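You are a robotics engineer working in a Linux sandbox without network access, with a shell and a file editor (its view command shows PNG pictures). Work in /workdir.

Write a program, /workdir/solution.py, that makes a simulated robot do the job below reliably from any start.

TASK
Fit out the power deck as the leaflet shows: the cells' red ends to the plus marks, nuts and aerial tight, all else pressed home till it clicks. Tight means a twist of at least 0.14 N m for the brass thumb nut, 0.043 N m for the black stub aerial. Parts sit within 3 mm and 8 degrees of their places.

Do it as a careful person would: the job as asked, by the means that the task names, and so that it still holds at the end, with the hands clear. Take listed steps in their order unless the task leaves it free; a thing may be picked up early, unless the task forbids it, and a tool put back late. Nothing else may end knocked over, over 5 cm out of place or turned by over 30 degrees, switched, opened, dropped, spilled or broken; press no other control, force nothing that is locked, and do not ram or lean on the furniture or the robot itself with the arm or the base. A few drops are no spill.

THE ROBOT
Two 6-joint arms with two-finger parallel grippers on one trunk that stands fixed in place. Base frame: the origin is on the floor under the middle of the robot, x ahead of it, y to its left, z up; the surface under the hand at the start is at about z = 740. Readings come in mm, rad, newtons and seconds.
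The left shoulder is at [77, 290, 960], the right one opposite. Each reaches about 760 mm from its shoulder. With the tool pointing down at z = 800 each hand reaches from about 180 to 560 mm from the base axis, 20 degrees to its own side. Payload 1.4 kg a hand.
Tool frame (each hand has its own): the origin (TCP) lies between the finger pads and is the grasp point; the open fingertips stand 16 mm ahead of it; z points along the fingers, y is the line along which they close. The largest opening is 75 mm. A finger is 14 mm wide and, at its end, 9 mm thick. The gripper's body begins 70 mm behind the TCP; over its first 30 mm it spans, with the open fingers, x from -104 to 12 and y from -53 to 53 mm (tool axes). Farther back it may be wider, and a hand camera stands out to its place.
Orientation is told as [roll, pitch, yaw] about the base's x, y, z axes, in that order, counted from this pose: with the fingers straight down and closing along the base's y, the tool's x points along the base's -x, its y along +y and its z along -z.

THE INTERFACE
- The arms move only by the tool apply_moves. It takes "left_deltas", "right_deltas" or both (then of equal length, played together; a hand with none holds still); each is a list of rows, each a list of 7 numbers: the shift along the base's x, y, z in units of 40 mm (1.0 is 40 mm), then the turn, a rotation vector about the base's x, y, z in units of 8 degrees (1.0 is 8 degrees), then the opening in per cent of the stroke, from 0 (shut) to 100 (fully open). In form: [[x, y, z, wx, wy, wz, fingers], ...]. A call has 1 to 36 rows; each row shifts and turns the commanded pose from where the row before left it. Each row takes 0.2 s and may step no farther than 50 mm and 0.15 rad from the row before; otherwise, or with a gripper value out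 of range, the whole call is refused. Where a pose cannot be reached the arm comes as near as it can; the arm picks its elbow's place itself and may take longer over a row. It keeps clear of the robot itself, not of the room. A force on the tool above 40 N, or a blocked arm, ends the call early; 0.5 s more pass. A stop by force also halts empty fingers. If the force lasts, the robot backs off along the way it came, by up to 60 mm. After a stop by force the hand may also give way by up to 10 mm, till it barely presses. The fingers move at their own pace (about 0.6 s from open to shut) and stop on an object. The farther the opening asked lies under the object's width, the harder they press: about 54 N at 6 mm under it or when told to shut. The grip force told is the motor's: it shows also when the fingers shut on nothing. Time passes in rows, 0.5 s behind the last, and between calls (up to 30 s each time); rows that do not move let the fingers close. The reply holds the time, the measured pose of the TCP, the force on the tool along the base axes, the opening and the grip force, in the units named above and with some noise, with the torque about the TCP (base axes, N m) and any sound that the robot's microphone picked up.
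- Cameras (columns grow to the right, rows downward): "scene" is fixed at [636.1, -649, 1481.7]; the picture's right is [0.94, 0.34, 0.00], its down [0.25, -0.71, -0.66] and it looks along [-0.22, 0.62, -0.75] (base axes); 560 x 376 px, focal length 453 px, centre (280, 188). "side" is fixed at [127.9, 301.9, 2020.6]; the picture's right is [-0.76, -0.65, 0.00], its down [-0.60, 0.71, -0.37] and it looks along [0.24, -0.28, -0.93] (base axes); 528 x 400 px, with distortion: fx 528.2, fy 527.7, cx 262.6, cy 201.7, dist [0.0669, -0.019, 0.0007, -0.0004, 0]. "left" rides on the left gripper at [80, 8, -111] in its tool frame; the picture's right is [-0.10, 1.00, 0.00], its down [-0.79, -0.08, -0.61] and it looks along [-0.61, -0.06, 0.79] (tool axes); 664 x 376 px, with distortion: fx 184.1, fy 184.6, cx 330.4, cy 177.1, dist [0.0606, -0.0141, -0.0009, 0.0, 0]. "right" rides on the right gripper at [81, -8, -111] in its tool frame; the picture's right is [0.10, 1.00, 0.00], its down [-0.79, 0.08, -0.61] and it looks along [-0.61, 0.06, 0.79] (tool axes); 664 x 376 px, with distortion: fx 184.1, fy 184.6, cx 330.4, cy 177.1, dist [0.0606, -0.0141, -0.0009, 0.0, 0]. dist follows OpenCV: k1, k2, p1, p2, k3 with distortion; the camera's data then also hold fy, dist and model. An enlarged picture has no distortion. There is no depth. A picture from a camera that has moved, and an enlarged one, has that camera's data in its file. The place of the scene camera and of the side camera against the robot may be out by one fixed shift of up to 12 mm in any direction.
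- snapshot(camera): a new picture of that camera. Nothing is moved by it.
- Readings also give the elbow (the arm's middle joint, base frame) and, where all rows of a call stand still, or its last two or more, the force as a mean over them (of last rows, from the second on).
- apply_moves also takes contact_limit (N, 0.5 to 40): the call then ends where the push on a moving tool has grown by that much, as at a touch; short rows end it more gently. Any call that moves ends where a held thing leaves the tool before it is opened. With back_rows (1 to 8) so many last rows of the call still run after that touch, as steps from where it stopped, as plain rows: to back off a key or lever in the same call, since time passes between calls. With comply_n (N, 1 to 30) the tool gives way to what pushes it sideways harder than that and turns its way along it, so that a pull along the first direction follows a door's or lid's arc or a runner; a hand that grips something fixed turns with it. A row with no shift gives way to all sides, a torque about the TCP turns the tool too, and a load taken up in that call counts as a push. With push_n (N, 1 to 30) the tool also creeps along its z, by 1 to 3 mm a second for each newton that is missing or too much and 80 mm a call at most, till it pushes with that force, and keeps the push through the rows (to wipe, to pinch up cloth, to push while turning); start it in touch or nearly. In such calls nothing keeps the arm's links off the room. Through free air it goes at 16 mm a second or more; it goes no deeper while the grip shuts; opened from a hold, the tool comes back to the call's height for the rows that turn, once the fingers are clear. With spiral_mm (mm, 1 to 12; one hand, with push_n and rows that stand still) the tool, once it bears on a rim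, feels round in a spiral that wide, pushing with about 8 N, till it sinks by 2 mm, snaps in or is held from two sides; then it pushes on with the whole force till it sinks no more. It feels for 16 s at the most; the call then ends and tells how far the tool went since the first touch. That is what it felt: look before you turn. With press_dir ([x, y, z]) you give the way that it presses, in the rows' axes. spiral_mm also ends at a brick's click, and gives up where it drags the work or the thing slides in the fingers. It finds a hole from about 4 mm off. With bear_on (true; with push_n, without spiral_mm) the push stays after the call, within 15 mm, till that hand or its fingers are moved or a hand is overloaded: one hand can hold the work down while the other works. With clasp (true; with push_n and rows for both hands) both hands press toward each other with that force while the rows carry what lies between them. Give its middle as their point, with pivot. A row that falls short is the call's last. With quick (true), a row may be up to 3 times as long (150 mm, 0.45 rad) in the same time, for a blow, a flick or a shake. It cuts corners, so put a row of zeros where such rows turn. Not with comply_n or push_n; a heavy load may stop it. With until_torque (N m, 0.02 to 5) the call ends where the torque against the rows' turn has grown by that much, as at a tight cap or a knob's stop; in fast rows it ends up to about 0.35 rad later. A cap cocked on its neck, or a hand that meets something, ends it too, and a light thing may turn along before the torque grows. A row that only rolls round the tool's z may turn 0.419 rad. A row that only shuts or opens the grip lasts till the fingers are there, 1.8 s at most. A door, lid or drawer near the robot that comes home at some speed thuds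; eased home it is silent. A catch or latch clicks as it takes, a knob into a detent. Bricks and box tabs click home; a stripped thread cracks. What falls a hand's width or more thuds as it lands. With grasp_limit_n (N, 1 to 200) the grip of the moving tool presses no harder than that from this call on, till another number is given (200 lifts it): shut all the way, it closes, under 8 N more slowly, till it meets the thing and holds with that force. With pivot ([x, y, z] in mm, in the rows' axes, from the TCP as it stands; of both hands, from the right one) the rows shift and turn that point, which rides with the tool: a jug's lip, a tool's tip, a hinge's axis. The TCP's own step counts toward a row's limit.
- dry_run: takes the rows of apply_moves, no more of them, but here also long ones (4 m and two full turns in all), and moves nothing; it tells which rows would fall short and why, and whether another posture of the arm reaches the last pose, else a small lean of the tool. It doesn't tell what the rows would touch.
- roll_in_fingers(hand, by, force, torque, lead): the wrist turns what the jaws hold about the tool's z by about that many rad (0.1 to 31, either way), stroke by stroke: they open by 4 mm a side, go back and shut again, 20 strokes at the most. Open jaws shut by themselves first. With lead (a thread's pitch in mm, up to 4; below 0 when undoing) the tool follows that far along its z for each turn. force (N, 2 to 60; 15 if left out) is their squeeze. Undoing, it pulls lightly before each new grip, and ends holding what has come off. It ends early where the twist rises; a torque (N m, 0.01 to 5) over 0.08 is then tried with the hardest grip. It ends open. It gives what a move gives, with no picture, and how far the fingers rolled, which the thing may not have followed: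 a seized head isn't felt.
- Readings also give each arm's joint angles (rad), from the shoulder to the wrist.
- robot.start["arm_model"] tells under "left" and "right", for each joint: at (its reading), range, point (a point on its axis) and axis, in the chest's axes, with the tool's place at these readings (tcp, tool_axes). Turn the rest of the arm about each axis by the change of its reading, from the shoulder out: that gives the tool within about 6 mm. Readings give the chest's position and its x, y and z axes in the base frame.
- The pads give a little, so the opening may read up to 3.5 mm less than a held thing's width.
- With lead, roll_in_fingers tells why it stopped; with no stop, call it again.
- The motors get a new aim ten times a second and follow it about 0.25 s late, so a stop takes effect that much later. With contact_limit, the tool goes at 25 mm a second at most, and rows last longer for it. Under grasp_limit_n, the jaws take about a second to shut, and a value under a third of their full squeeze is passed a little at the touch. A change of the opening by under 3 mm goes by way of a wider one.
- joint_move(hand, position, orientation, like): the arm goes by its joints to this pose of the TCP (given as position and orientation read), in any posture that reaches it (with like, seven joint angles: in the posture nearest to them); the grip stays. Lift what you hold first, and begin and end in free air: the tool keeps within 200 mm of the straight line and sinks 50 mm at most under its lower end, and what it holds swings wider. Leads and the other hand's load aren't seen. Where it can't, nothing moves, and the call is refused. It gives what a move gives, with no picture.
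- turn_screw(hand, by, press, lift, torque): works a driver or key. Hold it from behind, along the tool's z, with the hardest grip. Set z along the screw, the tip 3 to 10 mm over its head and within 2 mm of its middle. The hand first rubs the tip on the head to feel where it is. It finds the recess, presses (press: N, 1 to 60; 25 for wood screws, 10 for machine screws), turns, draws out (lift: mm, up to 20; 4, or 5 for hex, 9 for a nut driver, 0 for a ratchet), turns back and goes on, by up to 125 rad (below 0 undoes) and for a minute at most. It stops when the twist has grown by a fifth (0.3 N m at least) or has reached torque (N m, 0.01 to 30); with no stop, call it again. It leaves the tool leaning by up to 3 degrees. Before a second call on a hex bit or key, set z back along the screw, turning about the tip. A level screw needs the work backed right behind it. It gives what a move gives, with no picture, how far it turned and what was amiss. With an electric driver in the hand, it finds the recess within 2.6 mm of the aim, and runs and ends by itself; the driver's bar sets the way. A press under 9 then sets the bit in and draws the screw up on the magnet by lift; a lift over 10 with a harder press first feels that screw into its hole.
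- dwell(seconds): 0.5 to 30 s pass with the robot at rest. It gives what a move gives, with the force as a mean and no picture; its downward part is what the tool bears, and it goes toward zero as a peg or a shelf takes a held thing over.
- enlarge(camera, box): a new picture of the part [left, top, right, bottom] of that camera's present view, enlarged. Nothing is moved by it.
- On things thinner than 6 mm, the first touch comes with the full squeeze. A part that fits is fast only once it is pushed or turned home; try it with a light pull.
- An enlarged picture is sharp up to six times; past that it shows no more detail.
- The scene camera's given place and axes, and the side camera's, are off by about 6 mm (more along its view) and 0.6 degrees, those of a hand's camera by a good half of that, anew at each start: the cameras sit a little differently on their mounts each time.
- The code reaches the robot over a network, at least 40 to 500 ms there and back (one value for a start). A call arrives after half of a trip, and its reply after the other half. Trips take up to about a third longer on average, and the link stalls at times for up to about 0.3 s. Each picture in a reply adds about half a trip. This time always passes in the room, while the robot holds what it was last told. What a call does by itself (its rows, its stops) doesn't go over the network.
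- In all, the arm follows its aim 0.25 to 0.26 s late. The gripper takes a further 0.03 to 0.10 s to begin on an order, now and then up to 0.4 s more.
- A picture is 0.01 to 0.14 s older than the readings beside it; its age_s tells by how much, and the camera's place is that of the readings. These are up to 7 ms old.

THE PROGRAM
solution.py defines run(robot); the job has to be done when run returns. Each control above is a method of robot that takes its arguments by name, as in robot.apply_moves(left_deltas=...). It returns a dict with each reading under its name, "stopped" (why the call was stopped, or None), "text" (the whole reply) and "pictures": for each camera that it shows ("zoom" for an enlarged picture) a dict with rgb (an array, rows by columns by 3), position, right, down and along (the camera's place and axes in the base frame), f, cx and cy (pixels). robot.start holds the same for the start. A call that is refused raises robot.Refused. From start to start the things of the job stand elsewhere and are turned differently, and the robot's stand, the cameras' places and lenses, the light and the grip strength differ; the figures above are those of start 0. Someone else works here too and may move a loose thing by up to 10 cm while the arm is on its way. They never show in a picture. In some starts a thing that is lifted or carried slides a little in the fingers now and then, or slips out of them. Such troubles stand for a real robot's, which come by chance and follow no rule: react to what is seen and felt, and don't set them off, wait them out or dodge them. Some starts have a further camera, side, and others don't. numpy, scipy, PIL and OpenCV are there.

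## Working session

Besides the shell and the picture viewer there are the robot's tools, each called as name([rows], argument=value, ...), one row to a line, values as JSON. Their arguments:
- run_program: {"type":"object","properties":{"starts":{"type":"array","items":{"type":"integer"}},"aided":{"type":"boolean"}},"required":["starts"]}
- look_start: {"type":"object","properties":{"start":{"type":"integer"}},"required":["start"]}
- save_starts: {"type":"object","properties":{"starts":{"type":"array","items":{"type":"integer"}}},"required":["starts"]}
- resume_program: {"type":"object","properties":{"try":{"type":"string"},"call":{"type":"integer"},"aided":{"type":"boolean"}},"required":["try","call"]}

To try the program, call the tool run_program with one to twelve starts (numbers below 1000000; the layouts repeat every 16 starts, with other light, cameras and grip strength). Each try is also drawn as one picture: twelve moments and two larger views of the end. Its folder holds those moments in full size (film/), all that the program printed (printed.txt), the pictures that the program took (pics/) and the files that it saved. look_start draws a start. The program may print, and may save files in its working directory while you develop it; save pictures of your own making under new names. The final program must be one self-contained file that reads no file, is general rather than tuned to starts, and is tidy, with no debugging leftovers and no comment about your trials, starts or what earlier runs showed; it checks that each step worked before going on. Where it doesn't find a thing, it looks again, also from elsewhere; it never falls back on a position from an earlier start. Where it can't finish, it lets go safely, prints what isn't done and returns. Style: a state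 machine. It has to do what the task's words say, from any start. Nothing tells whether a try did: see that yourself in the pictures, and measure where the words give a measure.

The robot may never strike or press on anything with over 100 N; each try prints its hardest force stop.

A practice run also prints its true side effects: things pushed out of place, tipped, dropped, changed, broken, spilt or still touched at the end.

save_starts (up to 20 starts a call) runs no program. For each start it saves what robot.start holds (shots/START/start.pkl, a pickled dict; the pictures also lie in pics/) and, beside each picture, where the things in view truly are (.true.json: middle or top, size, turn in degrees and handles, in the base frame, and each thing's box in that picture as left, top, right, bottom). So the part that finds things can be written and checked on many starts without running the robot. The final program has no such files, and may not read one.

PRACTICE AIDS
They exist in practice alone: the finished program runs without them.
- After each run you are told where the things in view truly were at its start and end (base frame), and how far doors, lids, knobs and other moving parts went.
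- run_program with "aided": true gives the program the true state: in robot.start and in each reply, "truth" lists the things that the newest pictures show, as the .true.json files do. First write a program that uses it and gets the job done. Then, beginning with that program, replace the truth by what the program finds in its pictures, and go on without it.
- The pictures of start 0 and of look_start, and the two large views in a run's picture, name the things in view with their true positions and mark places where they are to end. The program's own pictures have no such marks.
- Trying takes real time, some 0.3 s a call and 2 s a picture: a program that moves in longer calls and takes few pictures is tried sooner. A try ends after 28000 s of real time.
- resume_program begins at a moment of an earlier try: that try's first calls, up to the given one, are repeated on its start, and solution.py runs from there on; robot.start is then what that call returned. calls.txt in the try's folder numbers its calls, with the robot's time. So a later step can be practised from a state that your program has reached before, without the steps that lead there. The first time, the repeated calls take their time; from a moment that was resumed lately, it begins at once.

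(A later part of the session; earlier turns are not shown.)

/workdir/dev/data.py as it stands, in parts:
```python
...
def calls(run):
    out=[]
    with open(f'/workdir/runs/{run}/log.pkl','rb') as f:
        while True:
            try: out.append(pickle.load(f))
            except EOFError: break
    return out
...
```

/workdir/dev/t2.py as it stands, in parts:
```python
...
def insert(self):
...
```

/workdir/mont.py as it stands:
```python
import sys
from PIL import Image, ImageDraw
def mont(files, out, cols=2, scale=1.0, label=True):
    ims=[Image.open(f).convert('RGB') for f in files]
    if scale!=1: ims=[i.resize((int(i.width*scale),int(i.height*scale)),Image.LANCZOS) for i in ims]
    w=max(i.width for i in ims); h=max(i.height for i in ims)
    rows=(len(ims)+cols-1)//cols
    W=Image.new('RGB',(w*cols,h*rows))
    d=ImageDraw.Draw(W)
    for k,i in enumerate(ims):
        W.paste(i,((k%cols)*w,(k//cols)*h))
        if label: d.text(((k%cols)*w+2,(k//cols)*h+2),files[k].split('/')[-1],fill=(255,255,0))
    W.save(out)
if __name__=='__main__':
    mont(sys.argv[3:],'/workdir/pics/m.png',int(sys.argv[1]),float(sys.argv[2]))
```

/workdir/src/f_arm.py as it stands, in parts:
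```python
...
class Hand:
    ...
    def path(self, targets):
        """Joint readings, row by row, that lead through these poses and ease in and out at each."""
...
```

```bash
cd /workdir && cat src/k_job.py dev/t2.py dev/x_run.py dev/log.py dev/wrap.py dev/mk.sh dev/ed.py dev/sheet.py dev/data.py
```

```text
# ---------------------------------------------------------------------------
# The job, as a state machine: each state is a method that returns the next
# ---------------------------------------------------------------------------

class Job:

    def __init__(self, robot):
        self.robot, self.bench = robot, None
        self.hands = [Hand(robot, side) for side in ('left', 'right')]
        self.postures = [(kind, kind.usual) for kind in (*KINDS, STAND)]
        self.kind = self.thing = self.move = self.focus = self.sought = None
        self.tries = self.stagings = self.searches = 0
        self.slant, self.seats, self.mishaps = 0.0, [], []

    def travel(self, hand, target):
        """Bring a hand to a pose by a safe way, once the other is out of the way."""
        for other in self.hands:
            if other is not hand and norm(other.tool[:3, 3] - other.home[:3, 3]) > 40:
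                other.swing(*route(other, self.bench.obstacles(), other.home))
        hand.swing(*route(hand, self.bench.obstacles(), target))

    def look_at(self, point, slant=0.0):
        """Observe the bench round a point with the hand that sees it best. Tells whether there was a place to look from."""
        obstacles = self.bench.obstacles()
        options = [(*viewpoint(hand, obstacles, point, slant), hand) for hand in self.hands if len(hand.model.sightings) > 4]
        _, tool, hand = min(options, key=lambda option: option[0] + 60 * (norm(option[2].tool - option[2].home) < 40))
        if tool is None:
            return False
        hand.opening = 12
        self.travel(hand, tool)
        self.bench.observe(hand, point, [(kind, posture) for kind, posture in self.postures if self.bench.loose_count(kind)])
        return True

    def spot_deck(self, hand):
        """Search what a hand's camera shows for the deck; its pose, or None."""
        picture, rough = hand.look(apply(hand.tool, [-45, 0, 220]), 950), []
        cues = Cues(picture, 3, 10, hand.blockers())
        for pixel in np.mgrid[30:picture.size[0]:60, 30:picture.size[1]:60].reshape(2, -1).T:
            place = ground(picture, hand.camera, pixel)
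            if place[0] > 200 and min(norm((place - other.kinematics.foot)[:2]) for other in self.hands) < 540:
                rough.append(DECK.usual.match(cues, hand.camera, pixel))
        for score, where in sorted(rough, key=lambda match: -match[0])[:2]:
            if score:
                picture = hand.look(where[:3, 3], 500)
                guesses = [inv(hand.camera) @ where @ pose(turn=rot_z(flip)) for flip in (0, math.pi)]
                fits = [locate(picture, DECK.shape, guess, np.linalg.inv(spread(guess, 15, [3, 3, 5])), hand.blockers())
                        for guess in guesses]
                worse, fit = sorted(fits, key=lambda fit: fit.score)
                log('deck', hand.side, worse.score, fit.score, fit.count)  # dev
                if fit.score > max(0.62, worse.score + 0.08) and fit.count > 300:
                    deck = level(hand.camera @ fit.pose, DECK_Z)
                    hand.model.learn(hand.q, hand.sense, deck, fit.pose, fit.doubt(0.25, 0.08))
                    return deck
        return None

    # ----- states that get to know the bench -----

    def find_deck(self):
        for azimuth in (None, 0.6, 0.0, -0.6, 1.0):
            for hand in sorted(self.hands, key=lambda hand: abs(hand.tool[1, 3])):
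                if azimuth is not None:
                    facing = pose(hand.kinematics.foot, rot_z(-azimuth * np.sign(hand.kinematics.foot[1])))
                    hand.swing(facing @ pose([290, 0, 990], TOOL_DOWN))
                deck = self.spot_deck(hand)
                if deck is not None:
                    self.bench = Bench(deck)
                    return self.calibrate
                if azimuth is not None:
                    hand.swing(hand.home)
        return self.give_up('the deck was not found')

    def calibrate(self):
        bench = self.bench
        for hand in self.hands:
            for opening in (46, 26):
                hand.grip(opening)
                hand.sight(hand.look(apply(hand.tool, [0, 0, 10]), 80), fingertips(hand.gap), np.eye(4), on_tool=True)
            poses = calibration_poses(hand, bench)
            for _ in range(min(len(poses), 14)):
                gains = [information_gain(hand, bench.deck, tool) - 0.002 * norm((tool - hand.tool)[:3, 3]) for tool in poses]
                self.travel(hand, poses.pop(int(np.argmax(gains))))
                picture = hand.look(bench.deck[:3, 3], 340)
                if hand.sight(picture, bench.assembly, bench.deck, hand.blockers()):
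                    hand.balance = hand.balance * white_balance(picture, DECK.shape, inv(hand.camera) @ bench.deck) ** 0.6
                if len(hand.model.sightings) >= 10:
                    break
            log('errors', hand.side, len(poses), hand.balance, hand.model.errors / np.where(hand.model.SPREAD > 1, 1, DEG))  # dev
        if all(len(hand.model.sightings) <= 4 for hand in self.hands):
            return self.give_up('the cameras could not be set by the deck')
        self.focus, self.sought = bench.deck[:3, 3], {kind: bench.loose_count(kind) for kind in KINDS}
        return self.survey

    def survey(self):
        """Look over the bench, outward from where it was last, till what is sought is found."""
        bench = self.bench
        missing = [kind for kind in self.sought if sum(t.quality > SURE for t in bench.loose(kind)) < self.sought[kind]]
        if not missing:
            return self.choose
        for thing in (t for kind in missing for t in bench.loose(kind) if t.quality <= SURE and not t.examined):
            thing.examined = True
            self.look_at(thing.middle)
            return self.survey
        distance = np.linalg.norm(bench.places - bench.deck[:3, 3], axis=2)
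        reach = np.min([np.linalg.norm((bench.places - hand.kinematics.foot)[..., :2], axis=2) for hand in self.hands], 0)
        wanted = ndimage.binary_opening(~bench.seen & (distance < 500) & (reach < 680) & (bench.places[..., 0] > 180), np.ones((3, 3)))
        if not wanted.any():
            return self.choose
        worth = wanted * np.exp(-np.linalg.norm(bench.places - self.focus, axis=2) / 120)
        worth = ndimage.gaussian_filter(worth, (16, 8), mode='constant')
        best = np.unravel_index(worth.argmax(), worth.shape)
        self.look_at(bench.places[best], self.slant)
        if (bench.seen & wanted).sum() < 100:
            bench.seen[max(best[0] - 25, 0):best[0] + 26, max(best[1] - 15, 0):best[1] + 16] = True
        return self.survey

    def search(self):
        """Start a new survey for a part that is not where it was thought to be, each time from another side."""
        self.searches += 1
        if self.searches > 4:
            return self.give_up(f'the {self.kind.name} was not found')
        self.sought, self.slant = {self.kind: 1}, (0.0, 0.6, -0.6, 0.0)[self.searches - 1]
        self.bench.seen[:] = False
        return self.survey

    # ----- states that fit one part -----

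    def missing(self):
        """The leaflet's steps, without what is done."""
        done = [(part.kind, tuple(part.pose[:3, 3])) for part in self.bench.fitted] if self.bench else []
        steps = [[(kind, seat) for kind, seat in step if (kind, tuple(seat)) not in done] for step in LEAFLET]
        return [step for step in steps if step]

    def choose(self):
        steps = self.missing()
        if not steps:
            return self.finish
        self.kind = steps[0][0][0]
        self.seats = [seat for kind, seat in steps[0] if kind is self.kind]
        things = self.bench.loose(self.kind)
        if not things:
            return self.search
        self.focus = things[0].middle
        self.look_at(self.focus, self.slant)
        things = [t for t in self.bench.loose(self.kind) if t.quality > (SURE if self.searches < 2 else 0.4)]
        if not things:
            return self.search
        self.thing = min(things, key=lambda thing: norm(thing.middle - self.focus))
        self.thing.pose = self.thing.settled().pose
        return self.plan

    def plan(self):
        self.tries += 1
        if self.tries > 12:
            return self.give_up(f'the {self.kind.name} would not go in')
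        hands = [hand for hand in self.hands if len(hand.model.sightings) > 4]
        self.move = Planner(self.bench, hands, self.thing, self.seats, self.mishaps).first_move(2.0 * self.stagings)
        if self.move is None:
            return self.give_up(f'the {self.kind.name} is out of reach')
        m = self.move; log('plan', self.kind.name, m.hand.side, 'tilt', m.grasp.tilt / DEG, 'cost', m.cost, 'seat', m.seat, 'spare', m.grasp.spare, 'width', m.grasp.width, untwist(inv(m.grasp.tool))[:3])  # dev
        return self.approach

    def approach(self):
        """Bring the open fingers near the part and measure it from there."""
        bench, move, hand, thing = self.bench, self.move, self.move.hand, self.thing
        hand.opening = move.grasp.opening
        self.travel(hand, move.start @ move.grasp.tool @ pose([0, 0, -36]))
        view, _ = bench.view(hand, thing.middle, 70 + 2 * thing.kind.radius)
        others = [other.blocker(view.camera) for other in bench.things if other is not thing and other.near(thing, 20)]
        match = Match(view, Thing(thing.kind, move.start), others, search=True)
        log('close', match.agreement, match.fit.score, difference(move.start, match.thing.pose) / [1, 1, 1, DEG, DEG, DEG], 'lowest', thing.kind.lowest(match.thing.pose) - TABLE_Z)  # dev
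        if match.agreement < 0.35:
            self.mishaps.append((hand, move.start @ move.grasp.tool))
            return self.choose
        thing.pose = move.start = match.thing.settled().pose
        return self.pick

    def pick(self):
        move, hand, grasp = self.move, self.move.hand, self.move.grasp
        target = move.start @ grasp.tool
        hand.settle(target @ pose([0, 0, -16]), within=0.8)
        hand.advance(target, 6)
        short = apply(inv(hand.tool), target[:3, 3])
        if short[2] < 3:
            hand.grip(0)
        log('pick', 'short', short, 'gap', hand.gap, hand.force)  # dev
        if not grasp.width - 4.5 < hand.gap < grasp.width + 2:
            self.mishaps.append((hand, target))
            hand.grip(grasp.opening)
            hand.line(target @ pose([0, 0, -36]))
            return self.choose
        hand.held = Thing(self.kind, inv(grasp.held))
        self.bench.things.remove(self.thing)
        hand.shift([0, 0, 30], pace=10)
        return self.carry

    def carry(self):
        move, hand = self.move, self.move.hand
        rise = 14 + (self.kind.entry if move.seat is not None else 4)
        self.travel(hand, shifted(move.goal, [0, 0, rise]) @ inv(hand.held.pose))
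        return self.align if move.seat is not None else self.put_down

    def measure_held(self, hand, point, doubt):
        """Measure the held part between the fingers, and the hand against the deck. Tells whether the part showed."""
        bench, tool = self.bench, hand.tool
        view, sighted = bench.view(hand, point, 75 + 1.2 * self.kind.radius, deck_hides=False)
        tool = hand.tool
        covariance = np.linalg.inv(spread(tool, [doubt, 0.4, doubt], [1, 3 * doubt, 1]))
        lever = motion_at((tool @ hand.held.pose)[:3, 3] - apply(tool, [0, 0, 10]))
        match = Match(view, Thing(self.kind, tool @ hand.held.pose, lever @ covariance @ lever.T), search=True)
        log('held', match.agreement, match.fit.score, difference(hand.held.pose, inv(tool) @ match.thing.pose) / [1, 1, 1, DEG, DEG, DEG], hand.gap)  # dev
        if match.agreement > 0.3:
            hand.held.pose = inv(tool) @ match.thing.pose
        return match.agreement > 0.3

    def put_down(self):
        move, hand = self.move, self.move.hand
        self.measure_held(hand, apply(hand.tool @ hand.held.pose, self.kind.middle), 2)
        hand.advance(shifted(move.goal, [0, 0, -4]) @ inv(hand.held.pose), 4)
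        thing = Thing(self.kind, hand.tool @ hand.held.pose)
        log('down', self.kind.lowest(thing.pose) - TABLE_Z)  # dev
        hand.held = None
        hand.grip(move.grasp.width + 2 * RELEASE_PLAY + 2)
        hand.shift([0, 0, 35], pace=10)
        self.bench.things.append(thing)
        self.stagings += 1
        return self.choose

    def align(self):
        """Bring the part squarely over its seat, by what the camera shows of both."""
        move, hand = self.move, self.move.hand
        above = shifted(move.goal, [0, 0, self.kind.entry + 3.5])
        for doubt in (2, 1, 1, 1):
            self.measure_held(hand, apply(above, self.kind.middle * [1, 1, 0.5]), doubt)
            miss = difference(hand.tool @ hand.held.pose, above)
            log('align', miss / [1, 1, 1, DEG, DEG, DEG])  # dev
            if norm(miss[:2]) < 0.5 and abs(miss[2]) < 2.5 and norm(miss[3:]) < min(2 * DEG, 0.5 / self.kind.radius):
                break
            hand.settle(above @ inv(hand.held.pose), within=0.3)
        return self.insert

    def offset(self):
        """How far the held part is from its goal."""
        hand = self.move.hand
        return difference(self.move.goal, hand.tool @ hand.held.pose)

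    def seated(self):
        self.bench.set_fitted(self.bench.fitted + [Thing(self.kind, inv(self.bench.deck) @ self.move.goal)])
        self.bench.fitted[-1].pose[:3, 3] = self.move.seat
        self.tries = self.stagings = self.searches = 0
        self.slant, self.mishaps = 0.0, []
        return self.choose

    def finish(self):
        for hand in self.hands:
            hand.swing(*route(hand, self.bench.obstacles(), hand.home))

    def give_up(self, why):
        print('not done:', why)
def said(r): return [l for l in r['text'].split('\n') if not l.startswith(('left_','right_','chest','t:'))]
def insert(self):
    move,hand,K=self.move,self.move.hand,self.kind
    def rep(tag,r=None):
        o=self.offset(); log('  ',tag,o[:3]@self.bench.deck[:3,:3],o[3:]/DEG,'F',hand.force,'gap',hand.gap,said(hand.reply))
    met=hand.advance(shifted(move.goal,[0,0,-1])@inv(hand.held.pose),5); rep('advance %s'%met)
    if K.fold:
        for F in ((4,8) if K is BOARD else (6,12,20,30)):
            r=hand.play([],rest=6,push_n=F,press_dir=[0,0,-1]); rep('push %d'%F)
            if 'click' in r['text']: break
    else:
        r=hand.play([],rest=4,push_n=3); rep('push')
        for k in range(4):
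            r=self.robot.roll_in_fingers(hand=hand.side,by=12,lead=0.8,torque=0.17 if K is NUT else 0.055); hand.note(r); rep('roll'); log(r[hand.side+'_wrist_torque'])
            if r['stopped']: break
    hand.opening=move.grasp.width+5; hand.grip(hand.opening); hand.held=None
    hand.shift([0,0,32],pace=8)
    view,_=self.bench.view(hand,apply(move.goal,K.middle),75+1.2*K.radius,deck_hides=False)
    m=Match(view,Thing(K,move.goal,np.linalg.inv(spread(np.eye(4),[1,1,3],2))),[(self.bench.assembly,inv(view.camera)@self.bench.deck,-0.3)],search=True)
    o=difference(move.goal,m.thing.pose); log('  result',K.name,m.agreement,o[:3]@self.bench.deck[:3,:3],o[3:]/DEG)
    return self.seated
Job.insert=insert
LEAFLET[5]=LEAFLET[5][2:]; KINDS.remove(RED_FUSE); KINDS.remove(BLUE_FUSE); KINDS+=[RED_FUSE,BLUE_FUSE]
# dev driver: logs states, keeps a pickled job for resume_program
import io as _io, os as _os, zlib as _zlib, base64 as _b64
class _P(_pickle.Pickler):
    def persistent_id(s, o):
        if isinstance(o, Logged): return ('robot',)
        if isinstance(o, Kind): return ('kind', o.name)
        if isinstance(o, Shape): return ('shape',)
        if isinstance(o, Posture): return ('none',)
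        if isinstance(o, type) and o.__module__ == __name__: return ('class', o.__name__)
        if isinstance(o, np.ndarray) and o.dtype == np.uint8 and o.ndim == 3: return ('zeros', o.shape)
    def reducer_override(s, o):
        return NotImplemented
def _dump(job, state):
    b = _io.BytesIO(); places = job.bench.places; job.bench.places = None
    _P(b).dump((job, state.__name__)); job.bench.places = places
    with open('states.pkl', 'ab') as f: _pickle.dump((_R[0].n - 1, state.__name__, getattr(job.kind, 'name', None), _zlib.compress(b.getvalue())), f)
def _load(robot, blob):
    kinds = {k.name: k for k in globals().values() if isinstance(k, Kind)}
    class U(_pickle.Unpickler):
        def persistent_load(s, p):
            return robot if p[0] == 'robot' else kinds[p[1]] if p[0] == 'kind' else globals()[p[1]] if p[0] == 'class' else np.zeros(p[1], np.uint8) if p[0] == 'zeros' else None
    job, name = U(_io.BytesIO(_zlib.decompress(blob))).load()
    job.bench.places = Bench(job.bench.deck).places; job.bench.set_fitted(job.bench.fitted)
    fresh = Job.__new__(Job); fresh.__dict__.update(_fresh(robot, job)); fresh.__dict__.update({k: v for k, v in job.__dict__.items() if k != 'postures'})
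    return fresh, name
def _fresh(robot, job):
    global Hand
    H = Hand; Hand = lambda r, s: None
    try: return Job(robot).__dict__
    finally: Hand = H
RESUME = None
def _begin(robot):
    if RESUME is None:
        job = Job(robot); return job, job.find_deck
    job, name = _load(robot, _b64.b64decode(RESUME)); return job, getattr(job, name)
def run(robot):
    job, state = _begin(robot)
    while state:
        if job.bench and state.__name__ not in ('survey',): _dump(job, state)
        if state.__name__ == 'choose': log('== choose  t', max(h.reply['t'] for h in job.hands))
        state = job.step(state) if hasattr(job, 'step') else state()


# ---- development only ----
import pickle as _pickle, time as _time
np.set_printoptions(precision=2, suppress=True, linewidth=200)
_LOG = None; _R = [None]
def log(*a):
    global _LOG
    if _LOG is None: _LOG = open('dbg.txt', 'w', buffering=1)
    if a and isinstance(a[0], str) and a[0] == 'sight':
        _, h, fit, guess = a; d = difference(guess, fit.pose)
        if fit.count: d = motion_at(fit.pose[:3, :3] @ fit.outline.points.mean(0)) @ d
        a = ('sight', h.side, 'score %.2f' % fit.score, fit.count, d[:3], d[3:] / DEG)
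    print(_R[0].n - 1 if _R[0] else '', *[round(x, 2) if isinstance(x, float) else x for x in a], file=_LOG)
def keep(tag, **things):
    with open('keep.pkl', 'ab') as f: _pickle.dump((_R[0].n - 1, tag, things), f)
class Logged:
    def __init__(self, robot):
        self._r = robot; self.Refused = robot.Refused; self.start = robot.start; self.log = []; self.n = 0
        self.f = open('log.pkl', 'wb'); _R[0] = self
        self._put('start', {}, robot.start, 0)
    def _put(self, name, kw, r, dt):
        r2 = dict(r); r2['pictures'] = {c: {k: v for k, v in p.items() if k != 'rgb'} for c, p in r.get('pictures', {}).items()}
        _pickle.dump((self.n, name, kw, r2, dt), self.f); self.f.flush(); self.n += 1
    def __getattr__(self, name):
        def call(**kw):
            t = _time.time()
            r = getattr(self._r, name)(**kw)
            self._put(name, kw, r, _time.time() - t)
            return r
        return call
_run = run
def run(robot):
    import traceback
    try: _run(robot if isinstance(robot, Logged) else Logged(robot))
    except Exception as e: log(traceback.format_exc()); print('CRASH', repr(e)[:100])
    log('cpu', _time.process_time())
#!/bin/bash
# mk.sh [dev files...] : build solution.py from src (+ dev wrappers)
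cd /workdir; cat src/[a-z]_*.py > solution.py; if [ $# -gt 0 ]; then cat dev/log.py "$@" >> solution.py; fi; python3 -m py_compile solution.py && wc -l solution.py
def sub(f,a,b,c=1):
    f='/workdir/'+f; s=open(f).read(); assert a in s,(f,a); open(f,'w').write(s.replace(a,b,c))
def between(f,a,b,new):
    f='/workdir/'+f; s=open(f).read(); i=s.index(a); j=s.index(b,i) if b else len(s); open(f,'w').write(s[:i]+new+s[j:])
import sys
sys.path.insert(0,'/workdir/dev')
from data import *
run,cols,cw,ch,sc=sys.argv[1],int(sys.argv[2]),int(sys.argv[3]),int(sys.argv[4]),float(sys.argv[5])
P=pictures(run); ns=[]
for a in sys.argv[6:]:
    if '-' in a: x,y=a.split('-'); ns+=[n for n in range(int(x),int(y)+1) if n in P]
    else: ns.append(int(a))
ims=[]
for n in ns:
    im=rgb(P[n]); y,x=max(0,(im.shape[0]-ch)//2),max(0,(im.shape[1]-cw)//2); ims.append(im[y:y+ch,x:x+cw])
sheet(ims,cols,labels=ns,scale=sc)
import pickle,glob,re,json,cv2,numpy as np
def calls(run):
    out=[]
    with open(f'/workdir/runs/{run}/log.pkl','rb') as f:
        while True:
            try: out.append(pickle.load(f))
            except EOFError: break
    return out
def pictures(run):
    """dict call number -> dict(file, cam, meta, state(latest readings), truth)"""
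    cs=calls(run); files=sorted((f for f in glob.glob(f'/workdir/runs/{run}/pics/*.png')),key=lambda f:(int(re.search(r'/(\d+)_[a-z]+.png',f).group(1)),f))
    start=[f for f in files if '/000_' in f]; files=[f for f in files if '/000_' not in f]
    n=sum(1 for c in cs[1:] if c[3]['pictures']); files=files[len(files)-n:] if len(files)>n else files
    out={}; state={}; i=0
    for n,name,kw,r,dt in cs:
        if 'left_position' in r: state=r
        if n>0 and r['pictures'] and i<len(files):
            (c,m),=r['pictures'].items()
            out[n]=dict(file=files[i],cam=kw.get('camera'),meta=m,state=state,truth=r.get('truth'),n=n,run=run); i+=1
    return out
def rgb(p): return cv2.imread(p['file'])[:,:,::-1].copy()
def sheet(ims,cols,out='/workdir/pics/m.png',labels=None,scale=1):
    if scale!=1: ims=[cv2.resize(i,None,fx=scale,fy=scale,interpolation=cv2.INTER_AREA if scale<1 else cv2.INTER_CUBIC) for i in ims]
    h=max(i.shape[0] for i in ims); w=max(i.shape[1] for i in ims)
    W=np.zeros((h*((len(ims)+cols-1)//cols),w*cols,3),np.uint8)
    for k,i in enumerate(ims):
        y,x=(k//cols)*h,(k%cols)*w; W[y:y+i.shape[0],x:x+i.shape[1]]=i
        if labels: cv2.putText(W,str(labels[k]),(x+2,y+12),0,0.42,(255,255,0),1,cv2.LINE_AA)
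    cv2.imwrite(out,W[:,:,::-1])
def kept(run,tag=None):
    out=[]
    with open(f'/workdir/runs/{run}/keep.pkl','rb') as f:
        while True:
            try: out.append(pickle.load(f))
            except EOFError: break
    return [(n,d) for n,t,d in out if tag in (None,t)]
```

```bash
cd /workdir && ls runs/016_start17 runs/016_start17/film; sed -n '/== choose/,$p' runs/016_start17/dbg.txt | grep -v "route.*\[0\]" | cut -c1-420 | head -70; grep -n "roll" runs/016_start17/calls.txt | cut -c1-400
```

```text
runs/016_start17:
calls.txt
dbg.txt
film
film.png
log.pkl
pics
printed.txt
solution.py
states.pkl

runs/016_start17/film:
00_0s.png
01_31s.png
02_61s.png
03_86s.png
04_115s.png
05_160s.png
06_205s.png
07_242s.png
08_409s.png
09_486s.png
10_607s.png
11_679s.png
59 == choose  t 204.8
62 sight left score 0.97 195 [ 0.03 -0.46 -0.42] [-0.07  0.02  0.05]
62 observe left [-135.96  164.12    6.65] [('thumb nut', 0.89), ('cell', 0.84), ('board', 0.68), ('relay', 0.37)]
62 plan board left tilt 0.0 cost 0.49 seat (46, 19, 8) spare 1.0 width 47.3 [20.5  1.  18.7]
64 sight left score 0.60 305 [ 0.04 -0.05 -0.39] [ 0.06  0.   -0.05]
64 close 0.69 0.91 [ 1.46 -0.49 -0.53 -0.02  0.11  0.06] lowest 8.89
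68 pick short [-0.33  0.25  0.4 ] gap 46.4 [0.8 0.  1.1]
69 route left [22, 0]
71 sight left score 0.52 685 [-0.71 -0.6  -0.4 ] [ 0.27 -0.08 -0.43]
71 held 0.61 0.89 [-0.14 -0.02  0.42  0.06 -0.48 -0.15] 46.4
71 align [ -1.54   0.14 -13.07   0.85   0.31   0.01]
73 sight left score 0.61 670 [-0.84  0.84  0.02] [ 0.1   0.12 -0.17]
73 held 0.63 0.9 [ 0.1   0.06 -0.2  -0.2   0.08 -0.03] 46.4
73 align [-0.07  0.1   0.06  0.07 -0.01  0.11]
75    advance True [ 0.15 -0.33  9.08] [ 0.24  0.29 -0.22] F [-1.5  2.9  0.4] gap 46.4 ["left joints allow a turn about the tool's z of: [1.222, -2.793]", "stopped in row 2 (left hand): the force on the tool changed by as much as was asked; the commanded pose now lies on the row's line, as far along as the tool got"]
76    push 4 [-0.07 -0.37  8.57] [ 0.1   0.14 -0.11] F [ 1.7 -1.4  4.4] gap 46.4 ["left joints allow a turn about the tool's z of: [1.222, -2.793]"]
77    push 8 [-0.48  0.18  7.88] [ 0.11  0.14 -0.22] F [ 2.4 -2.8  9.1] gap 46.4 ["left joints allow a turn about the tool's z of: [1.222, -2.793]"]
80 sight left score 0.85 953 [ 1.71  0.85 -0.93] [-0.24  0.16  0.12]
80   result board 0.66 [-0.21  1.08  0.51] [-0.45  0.04 -0.45]
80 == choose  t 254.2
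82 sight left score 0.81 1532 [ 1.58  0.71 -0.09] [-0.2   0.04 -0.03]
82 observe left [-201.31   73.99    0.46] [('thumb nut', 0.87), ('thumb nut', 0.87)]
82 plan thumb nut left tilt 0.0 cost 0.4 seat (-6, 0, 9.7) spare 1.7 width 22.2 [ 0.  0. 28.]
84 sight left score 0.00 0 [0. 0. 0.] [0. 0. 0.]
84 close 0.78 0.9 [ 0.3  -0.87  0.11  0.27 -0.19  5.89] lowest -0.29
88 pick short [-0.07  0.07 -0.01] gap 20.4 [ 0.   0.3 -0.3]
89 route left [45, 0]
91 sight left score 0.73 689 [0.61 0.65 0.04] [ 0.1  -0.18 -0.09]
91 held 0.5 0.84 [ 1.52  0.03  0.71 -0.08  4.41  0.  ] 20.4
91 align [  1.01  -1.12 -11.38  -3.75  -2.43   0.14]
96 sight left score 0.78 597 [0.59 0.52 0.26] [-0.01 -0.08 -0.17]
96 held 0.63 0.89 [-0.95  0.03  0.39 -0.05 -3.23 -0.  ] 20.4
96 align [-0.12  0.52  1.13  2.65  1.76 -0.32]
101 sight left score 0.78 580 [-0.13  0.51  0.56] [ 0.05 -0.19 -0.15]
101 held 0.63 0.9 [-0.2  -0.04  0.26  0.07 -0.26 -0.02] 20.4
101 align [-0.31  0.3   0.13  0.53  0.08 -0.11]
103    advance True [0.62 0.49 4.72] [-0.31  0.09  0.  ] F [-2.   1.5 -1. ] gap 20.4 ["left joints allow a turn about the tool's z of: [1.745, -2.443]", "stopped in row 2 (left hand): the force on the tool changed by as much as was asked; the commanded pose now lies on the row's line, as far along as the tool got"]
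104    push [0.52 0.4  4.32] [-0.31  0.09  0.  ] F [ 1.8 -0.7  3.9] gap 20.4 ["left joints allow a turn about the tool's z of: [1.745, -2.443]"]
105    roll [ -2.52  -2.58 -11.72] [ 0.57  0.3  57.2 ] F [ 0.4  0.2 -1.2] gap 68.0 ['fingers rolled: 9.791', 'strokes: 5', 'stopped: the grip shut on nothing']
105 [-0.02, -0.03, -0.02]
108 sight left score 0.16 1349 [-2.55 -0.1  -0.26] [-0.02 -0.07  0.07]
108   result thumb nut 0.03 [0.87 1.   5.92] [-0.04  0.72 -0.09]
108 == choose  t 416.1
110 sight left score 0.15 1467 [-0.06  0.67 -0.14] [-0.02 -0.03  0.07]
110 observe left [-120.15   85.92    0.34] [('relay', 0.41)]
112 sight left score 0.13 1464 [-0.59  0.47 -0.09] [ 0.01 -0.05  0.18]
112 observe left [-120.   85.   -8.] []
114 sight left score 0.26 1508 [-0.18 -0.31 -0.91] [ 0.09  0.06 -0.1 ]
114 observe left [-100.  -10.   -8.] [('relay', 0.97), ('relay', 0.37)]
116 sight left score 0.19 1430 [-0.19  0.51 -1.39] [ 0.03 -0.09 -0.02]
116 observe left [-50.  10.  -8.] [('relay', 0.98)]
118 sight left score 0.16 1427 [ 0.66  0.04 -1.71] [-0.08  0.    0.01]
118 observe left [-50.  10.  -8.] [('relay', 0.98), ('relay', 0.35)]
120 sight left score 0.00 0 [0. 0. 0.] [0. 0. 0.]
120 observe left [-45. 250.  -8.] [('cell', 0.37)]
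122 sight left score 0.16 1339 [-0.45  1.03 -0.09] [ 0.04  0.07 -0.02]
122 observe left [-245.  -75.   -8.] [('receiver', 0.8)]
124 sight left score 0.00 0 [0. 0. 0.] [0. 0. 0.]
124 observe left [-355.  115.   -8.] []
127 sight right score 0.14 1404 [-1.37  0.53 -0.66] [ 0.05 -0.11  0.02]
127 observe right [160.  30.  -8.] [('cell', 0.92), ('clamp', 0.92), ('blue fuse', 0.68)]
130 sight left score 0.00 0 [0. 0. 0.] [0. 0. 0.]
130 observe left [-290.  315.   -8.] []
132 sight left score 0.11 1410 [-1.   -0.41  0.28] [-0.03  0.01  0.03]
132 observe left [  20. -155.   -8.] [('relay', 0.84)]
134 sight left score 0.00 0 [0. 0. 0.] [0. 0. 0.]
134 observe left [-210. -160.   -8.] []
136 sight left score 0.19 1447 [ 0.13  1.29 -1.22] [-0.19 -0.18 -0.07]
136 observe left [115.  -5.  -8.] [('cell', 0.95), ('red fuse', 0.92), ('driver', 0.7), ('driver', 0.59)]
138 sight left score 0.19 1458 [ 0.5   1.18 -1.29] [-0.23 -0.2  -0.06]
105:105 409.1 s roll_in_fingers
178:178 604.6 s roll_in_fingers
```

View /workdir/pics/leaflet.png

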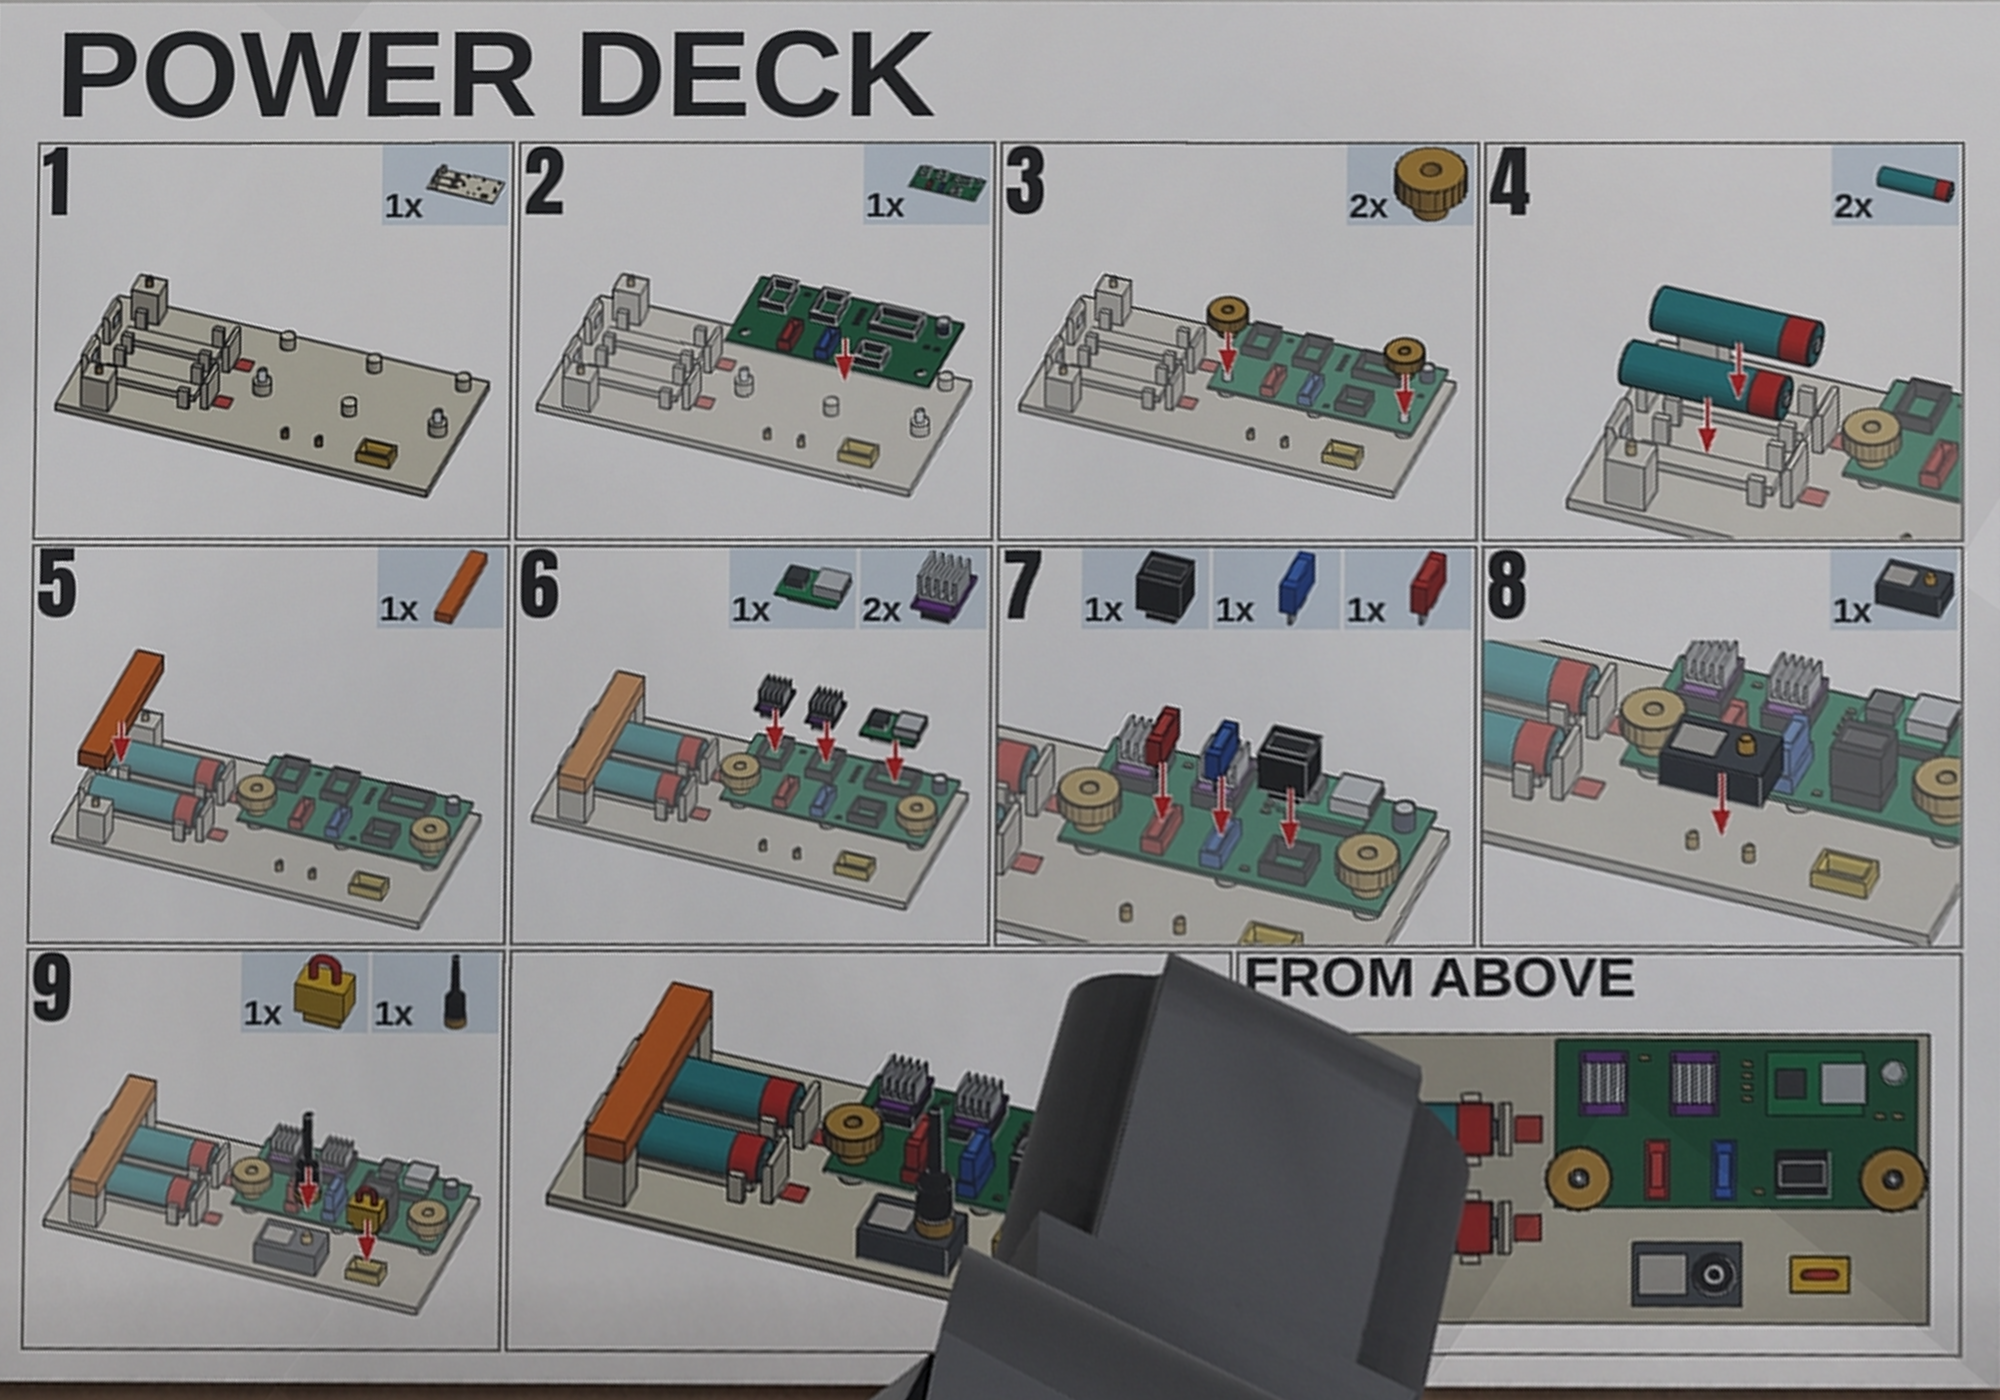

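```bash
cd /workdir && sed -n 98,110p runs/016_start17/calls.txt; python3 mont.py 2 1 runs/016_start17/film/07_242s.png runs/016_start17/film/08_409s.png; python3 - <<'E'
import sys; sys.path.insert(0,'dev')
from data import *
cs=calls('016_start17')
for n in (104,105,178):
    print(cs[n][1],cs[n][2],cs[n][4]); print(cs[n][3]['text']); print([k for k in cs[n][3]])
E
```

```text
98 296.8 s apply_moves
99 297.6 s apply_moves
100 298.4 s apply_moves
101 298.5 s enlarge
102 301.8 s apply_moves
103 303.0 s apply_moves
104 304.4 s apply_moves
105 409.1 s roll_in_fingers
106 414.7 s apply_moves
107 416.1 s apply_moves
108 416.2 s enlarge
109 420.8 s apply_moves
110 420.9 s enlarge
apply_moves {'left_deltas': [[0.0, 0.0, 0.0, 0.0, 0.0, 0.0, 0.0], [0.0, 0.0, 0.0, 0.0, 0.0, 0.0, 0.0], [0.0, 0.0, 0.0, 0.0, 0.0, 0.0, 0.0], [0.0, 0.0, 0.0, 0.0, 0.0, 0.0, 0.0]], 'push_n': 3} 1.6444249153137207
t: 304.4
left_position: [378.6, 55.4, 792.6]
left_orientation: [-0.06, 0.023, -1.026]
left_contact_force: [1.8, -0.7, 3.9]
left_mean force: [-0.31, -0.12, 3.67]
left_wrist_torque: [0.03, -0.01, -0.01]
left_finger_gap: 20.4
left_grip_force: 51.8
left_joint angles: [0.674, 0.866, 0.0, 1.353, 0.965, 1.524, -0.354]
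left_elbow: [232.4, 162.7, 1130.2]
right_position: [229.5, -439.3, 1001.0]
right_orientation: [0.004, -0.035, -0.409]
right_contact_force: [-0.9, 0.2, 0.0]
right_mean force: [-0.33, 0.57, -0.43]
right_wrist_torque: [-0.01, 0.02, -0.02]
right_finger_gap: 11.9
right_grip_force: 0.0
right_joint angles: [-0.649, -0.065, 0.0, 1.801, 1.374, 1.56, -0.239]
right_elbow: [60.6, -300.7, 1225.3]
left joints allow a turn about the tool's z of: [1.745, -2.443]
chest position: [0.0, -0.1, 960.1]
chest axes: [[1.0, 0.0, 0.0], [0.0, 1.0, 0.0], [0.0, 0.0, 1.0]]
['stopped', 'text', 't', 'left_position', 'left_orientation', 'left_contact_force', 'left_mean force', 'left_wrist_torque', 'left_finger_gap', 'left_grip_force', 'left_joint angles', 'left_elbow', 'right_position', 'right_orientation', 'right_contact_force', 'right_mean force', 'right_wrist_torque', 'right_finger_gap', 'right_grip_force', 'right_joint angles', 'right_elbow', "left joints allow a turn about the tool's z of", 'chest position', 'chest axes', 'pictures']
roll_in_fingers {'hand': 'left', 'by': 12, 'lead': 0.8, 'torque': 0.17} 91.44212055206299
t: 409.1
left_position: [376.9, 56.9, 777.9]
left_orientation: [0.003, 0.063, -0.023]
left_contact_force: [0.4, 0.2, -1.2]
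left_mean force: [0.74, 0.1, -0.22]
left_wrist_torque: [-0.02, -0.03, -0.02]
left_finger_gap: 68.0
left_grip_force: 9.4
left_joint angles: [0.583, 0.88, 0.0, 1.398, 0.918, 1.541, 0.56]
left_elbow: [246.2, 175.0, 1129.8]
right_position: [229.5, -439.3, 1001.0]
right_orientation: [0.003, -0.033, -0.408]
right_contact_force: [0.3, -1.1, 0.0]
right_mean force: [0.04, 0.14, -0.02]
right_wrist_torque: [0.01, 0.02, -0.05]
right_finger_gap: 11.9
right_grip_force: 0.0
right_joint angles: [-0.649, -0.065, 0.0, 1.799, 1.374, 1.559, -0.241]
right_elbow: [60.6, -300.7, 1225.3]
chest position: [0.0, -0.1, 960.1]
chest axes: [[1.0, 0.0, 0.0], [0.0, 1.0, 0.0], [0.0, 0.0, 1.0]]
fingers rolled: 9.791
strokes: 5
stopped: the grip shut on nothing
['stopped', 'text', 't', 'left_position', 'left_orientation', 'left_contact_force', 'left_mean force', 'left_wrist_torque', 'left_finger_gap', 'left_grip_force', 'left_joint angles', 'left_elbow', 'right_position', 'right_orientation', 'right_contact_force', 'right_mean force', 'right_wrist_torque', 'right_finger_gap', 'right_grip_force', 'right_joint angles', 'right_elbow', 'chest position', 'chest axes', 'fingers rolled', 'strokes', 'pictures']
roll_in_fingers {'hand': 'left', 'by': 12, 'lead': 0.8, 'torque': 0.17} 23.282722234725952
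t: 604.6
left_position: [375.6, -44.2, 780.4]
left_orientation: [-0.054, 0.014, -1.393]
left_contact_force: [0.1, 1.3, -0.1]
left_mean force: [-1.17, 1.39, 0.05]
left_wrist_torque: [-0.02, 0.01, 0.0]
left_finger_gap: 0.4
left_grip_force: 0.1
left_joint angles: [0.862, 1.185, 0.0, 0.784, 1.211, 1.531, -0.531]
left_elbow: [232.0, 99.8, 1060.2]
right_position: [230.8, -439.3, 1000.0]
right_orientation: [0.003, -0.037, -0.408]
right_contact_force: [0.3, -0.5, 0.7]
right_mean force: [-0.01, 0.06, -0.04]
right_wrist_torque: [0.01, 0.01, -0.01]
right_finger_gap: 11.9
right_grip_force: 0.1
right_joint angles: [-0.646, -0.065, 0.0, 1.805, 1.368, 1.559, -0.237]
right_elbow: [60.6, -303.9, 1221.6]
chest position: [0.0, -0.1, 960.1]
chest axes: [[1.0, 0.0, 0.0], [0.0, 1.0, 0.0], [0.0, 0.0, 1.0]]
fingers rolled: 2.269
strokes: 2
stopped: the grip shut on nothing
['stopped', 'text', 't', 'left_position', 'left_orientation', 'left_contact_force', 'left_mean force', 'left_wrist_torque', 'left_finger_gap', 'left_grip_force', 'left_joint angles', 'left_elbow', 'right_position', 'right_orientation', 'right_contact_force', 'right_mean force', 'right_wrist_torque', 'right_finger_gap', 'right_grip_force', 'right_joint angles', 'right_elbow', 'chest position', 'chest axes', 'fingers rolled', 'strokes', 'pictures']
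```

View /workdir/pics/m.png

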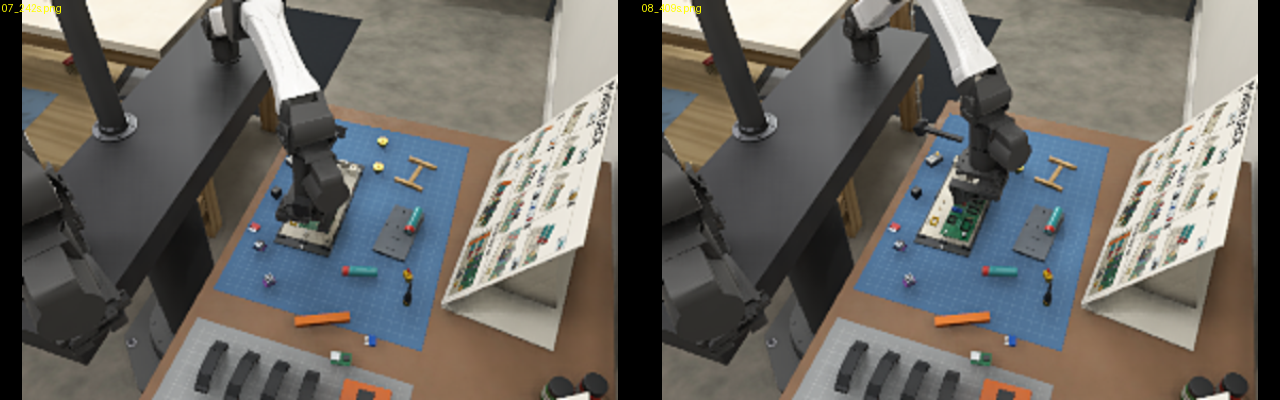

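```bash
cd /workdir && python3 - <<'E'
import sys; sys.path.insert(0,'dev')
from data import *
cs=calls('016_start17')
for n in (106,107,109):
    r=cs[n][3]; print(n,r['left_position'],r['left_finger_gap'],r['left_grip_force'],r['left_contact_force'],r['stopped'],[l for l in r['text'].split('\n') if 'sound' in l or 'heard' in l])
E
python3 dev/sheet.py 016_start17 2 664 376 1 80 101 108 110
```

```text
106 [376.4, 57.4, 778.0] 67.1 52.0 [1.3, 0.2, 1.4] None []
107 [378.9, 55.8, 807.6] 66.9 51.8 [2.0, -1.6, -3.0] None []
109 [441.5, 167.1, 939.3] 66.6 52.2 [0.1, -0.6, -3.3] None []
```

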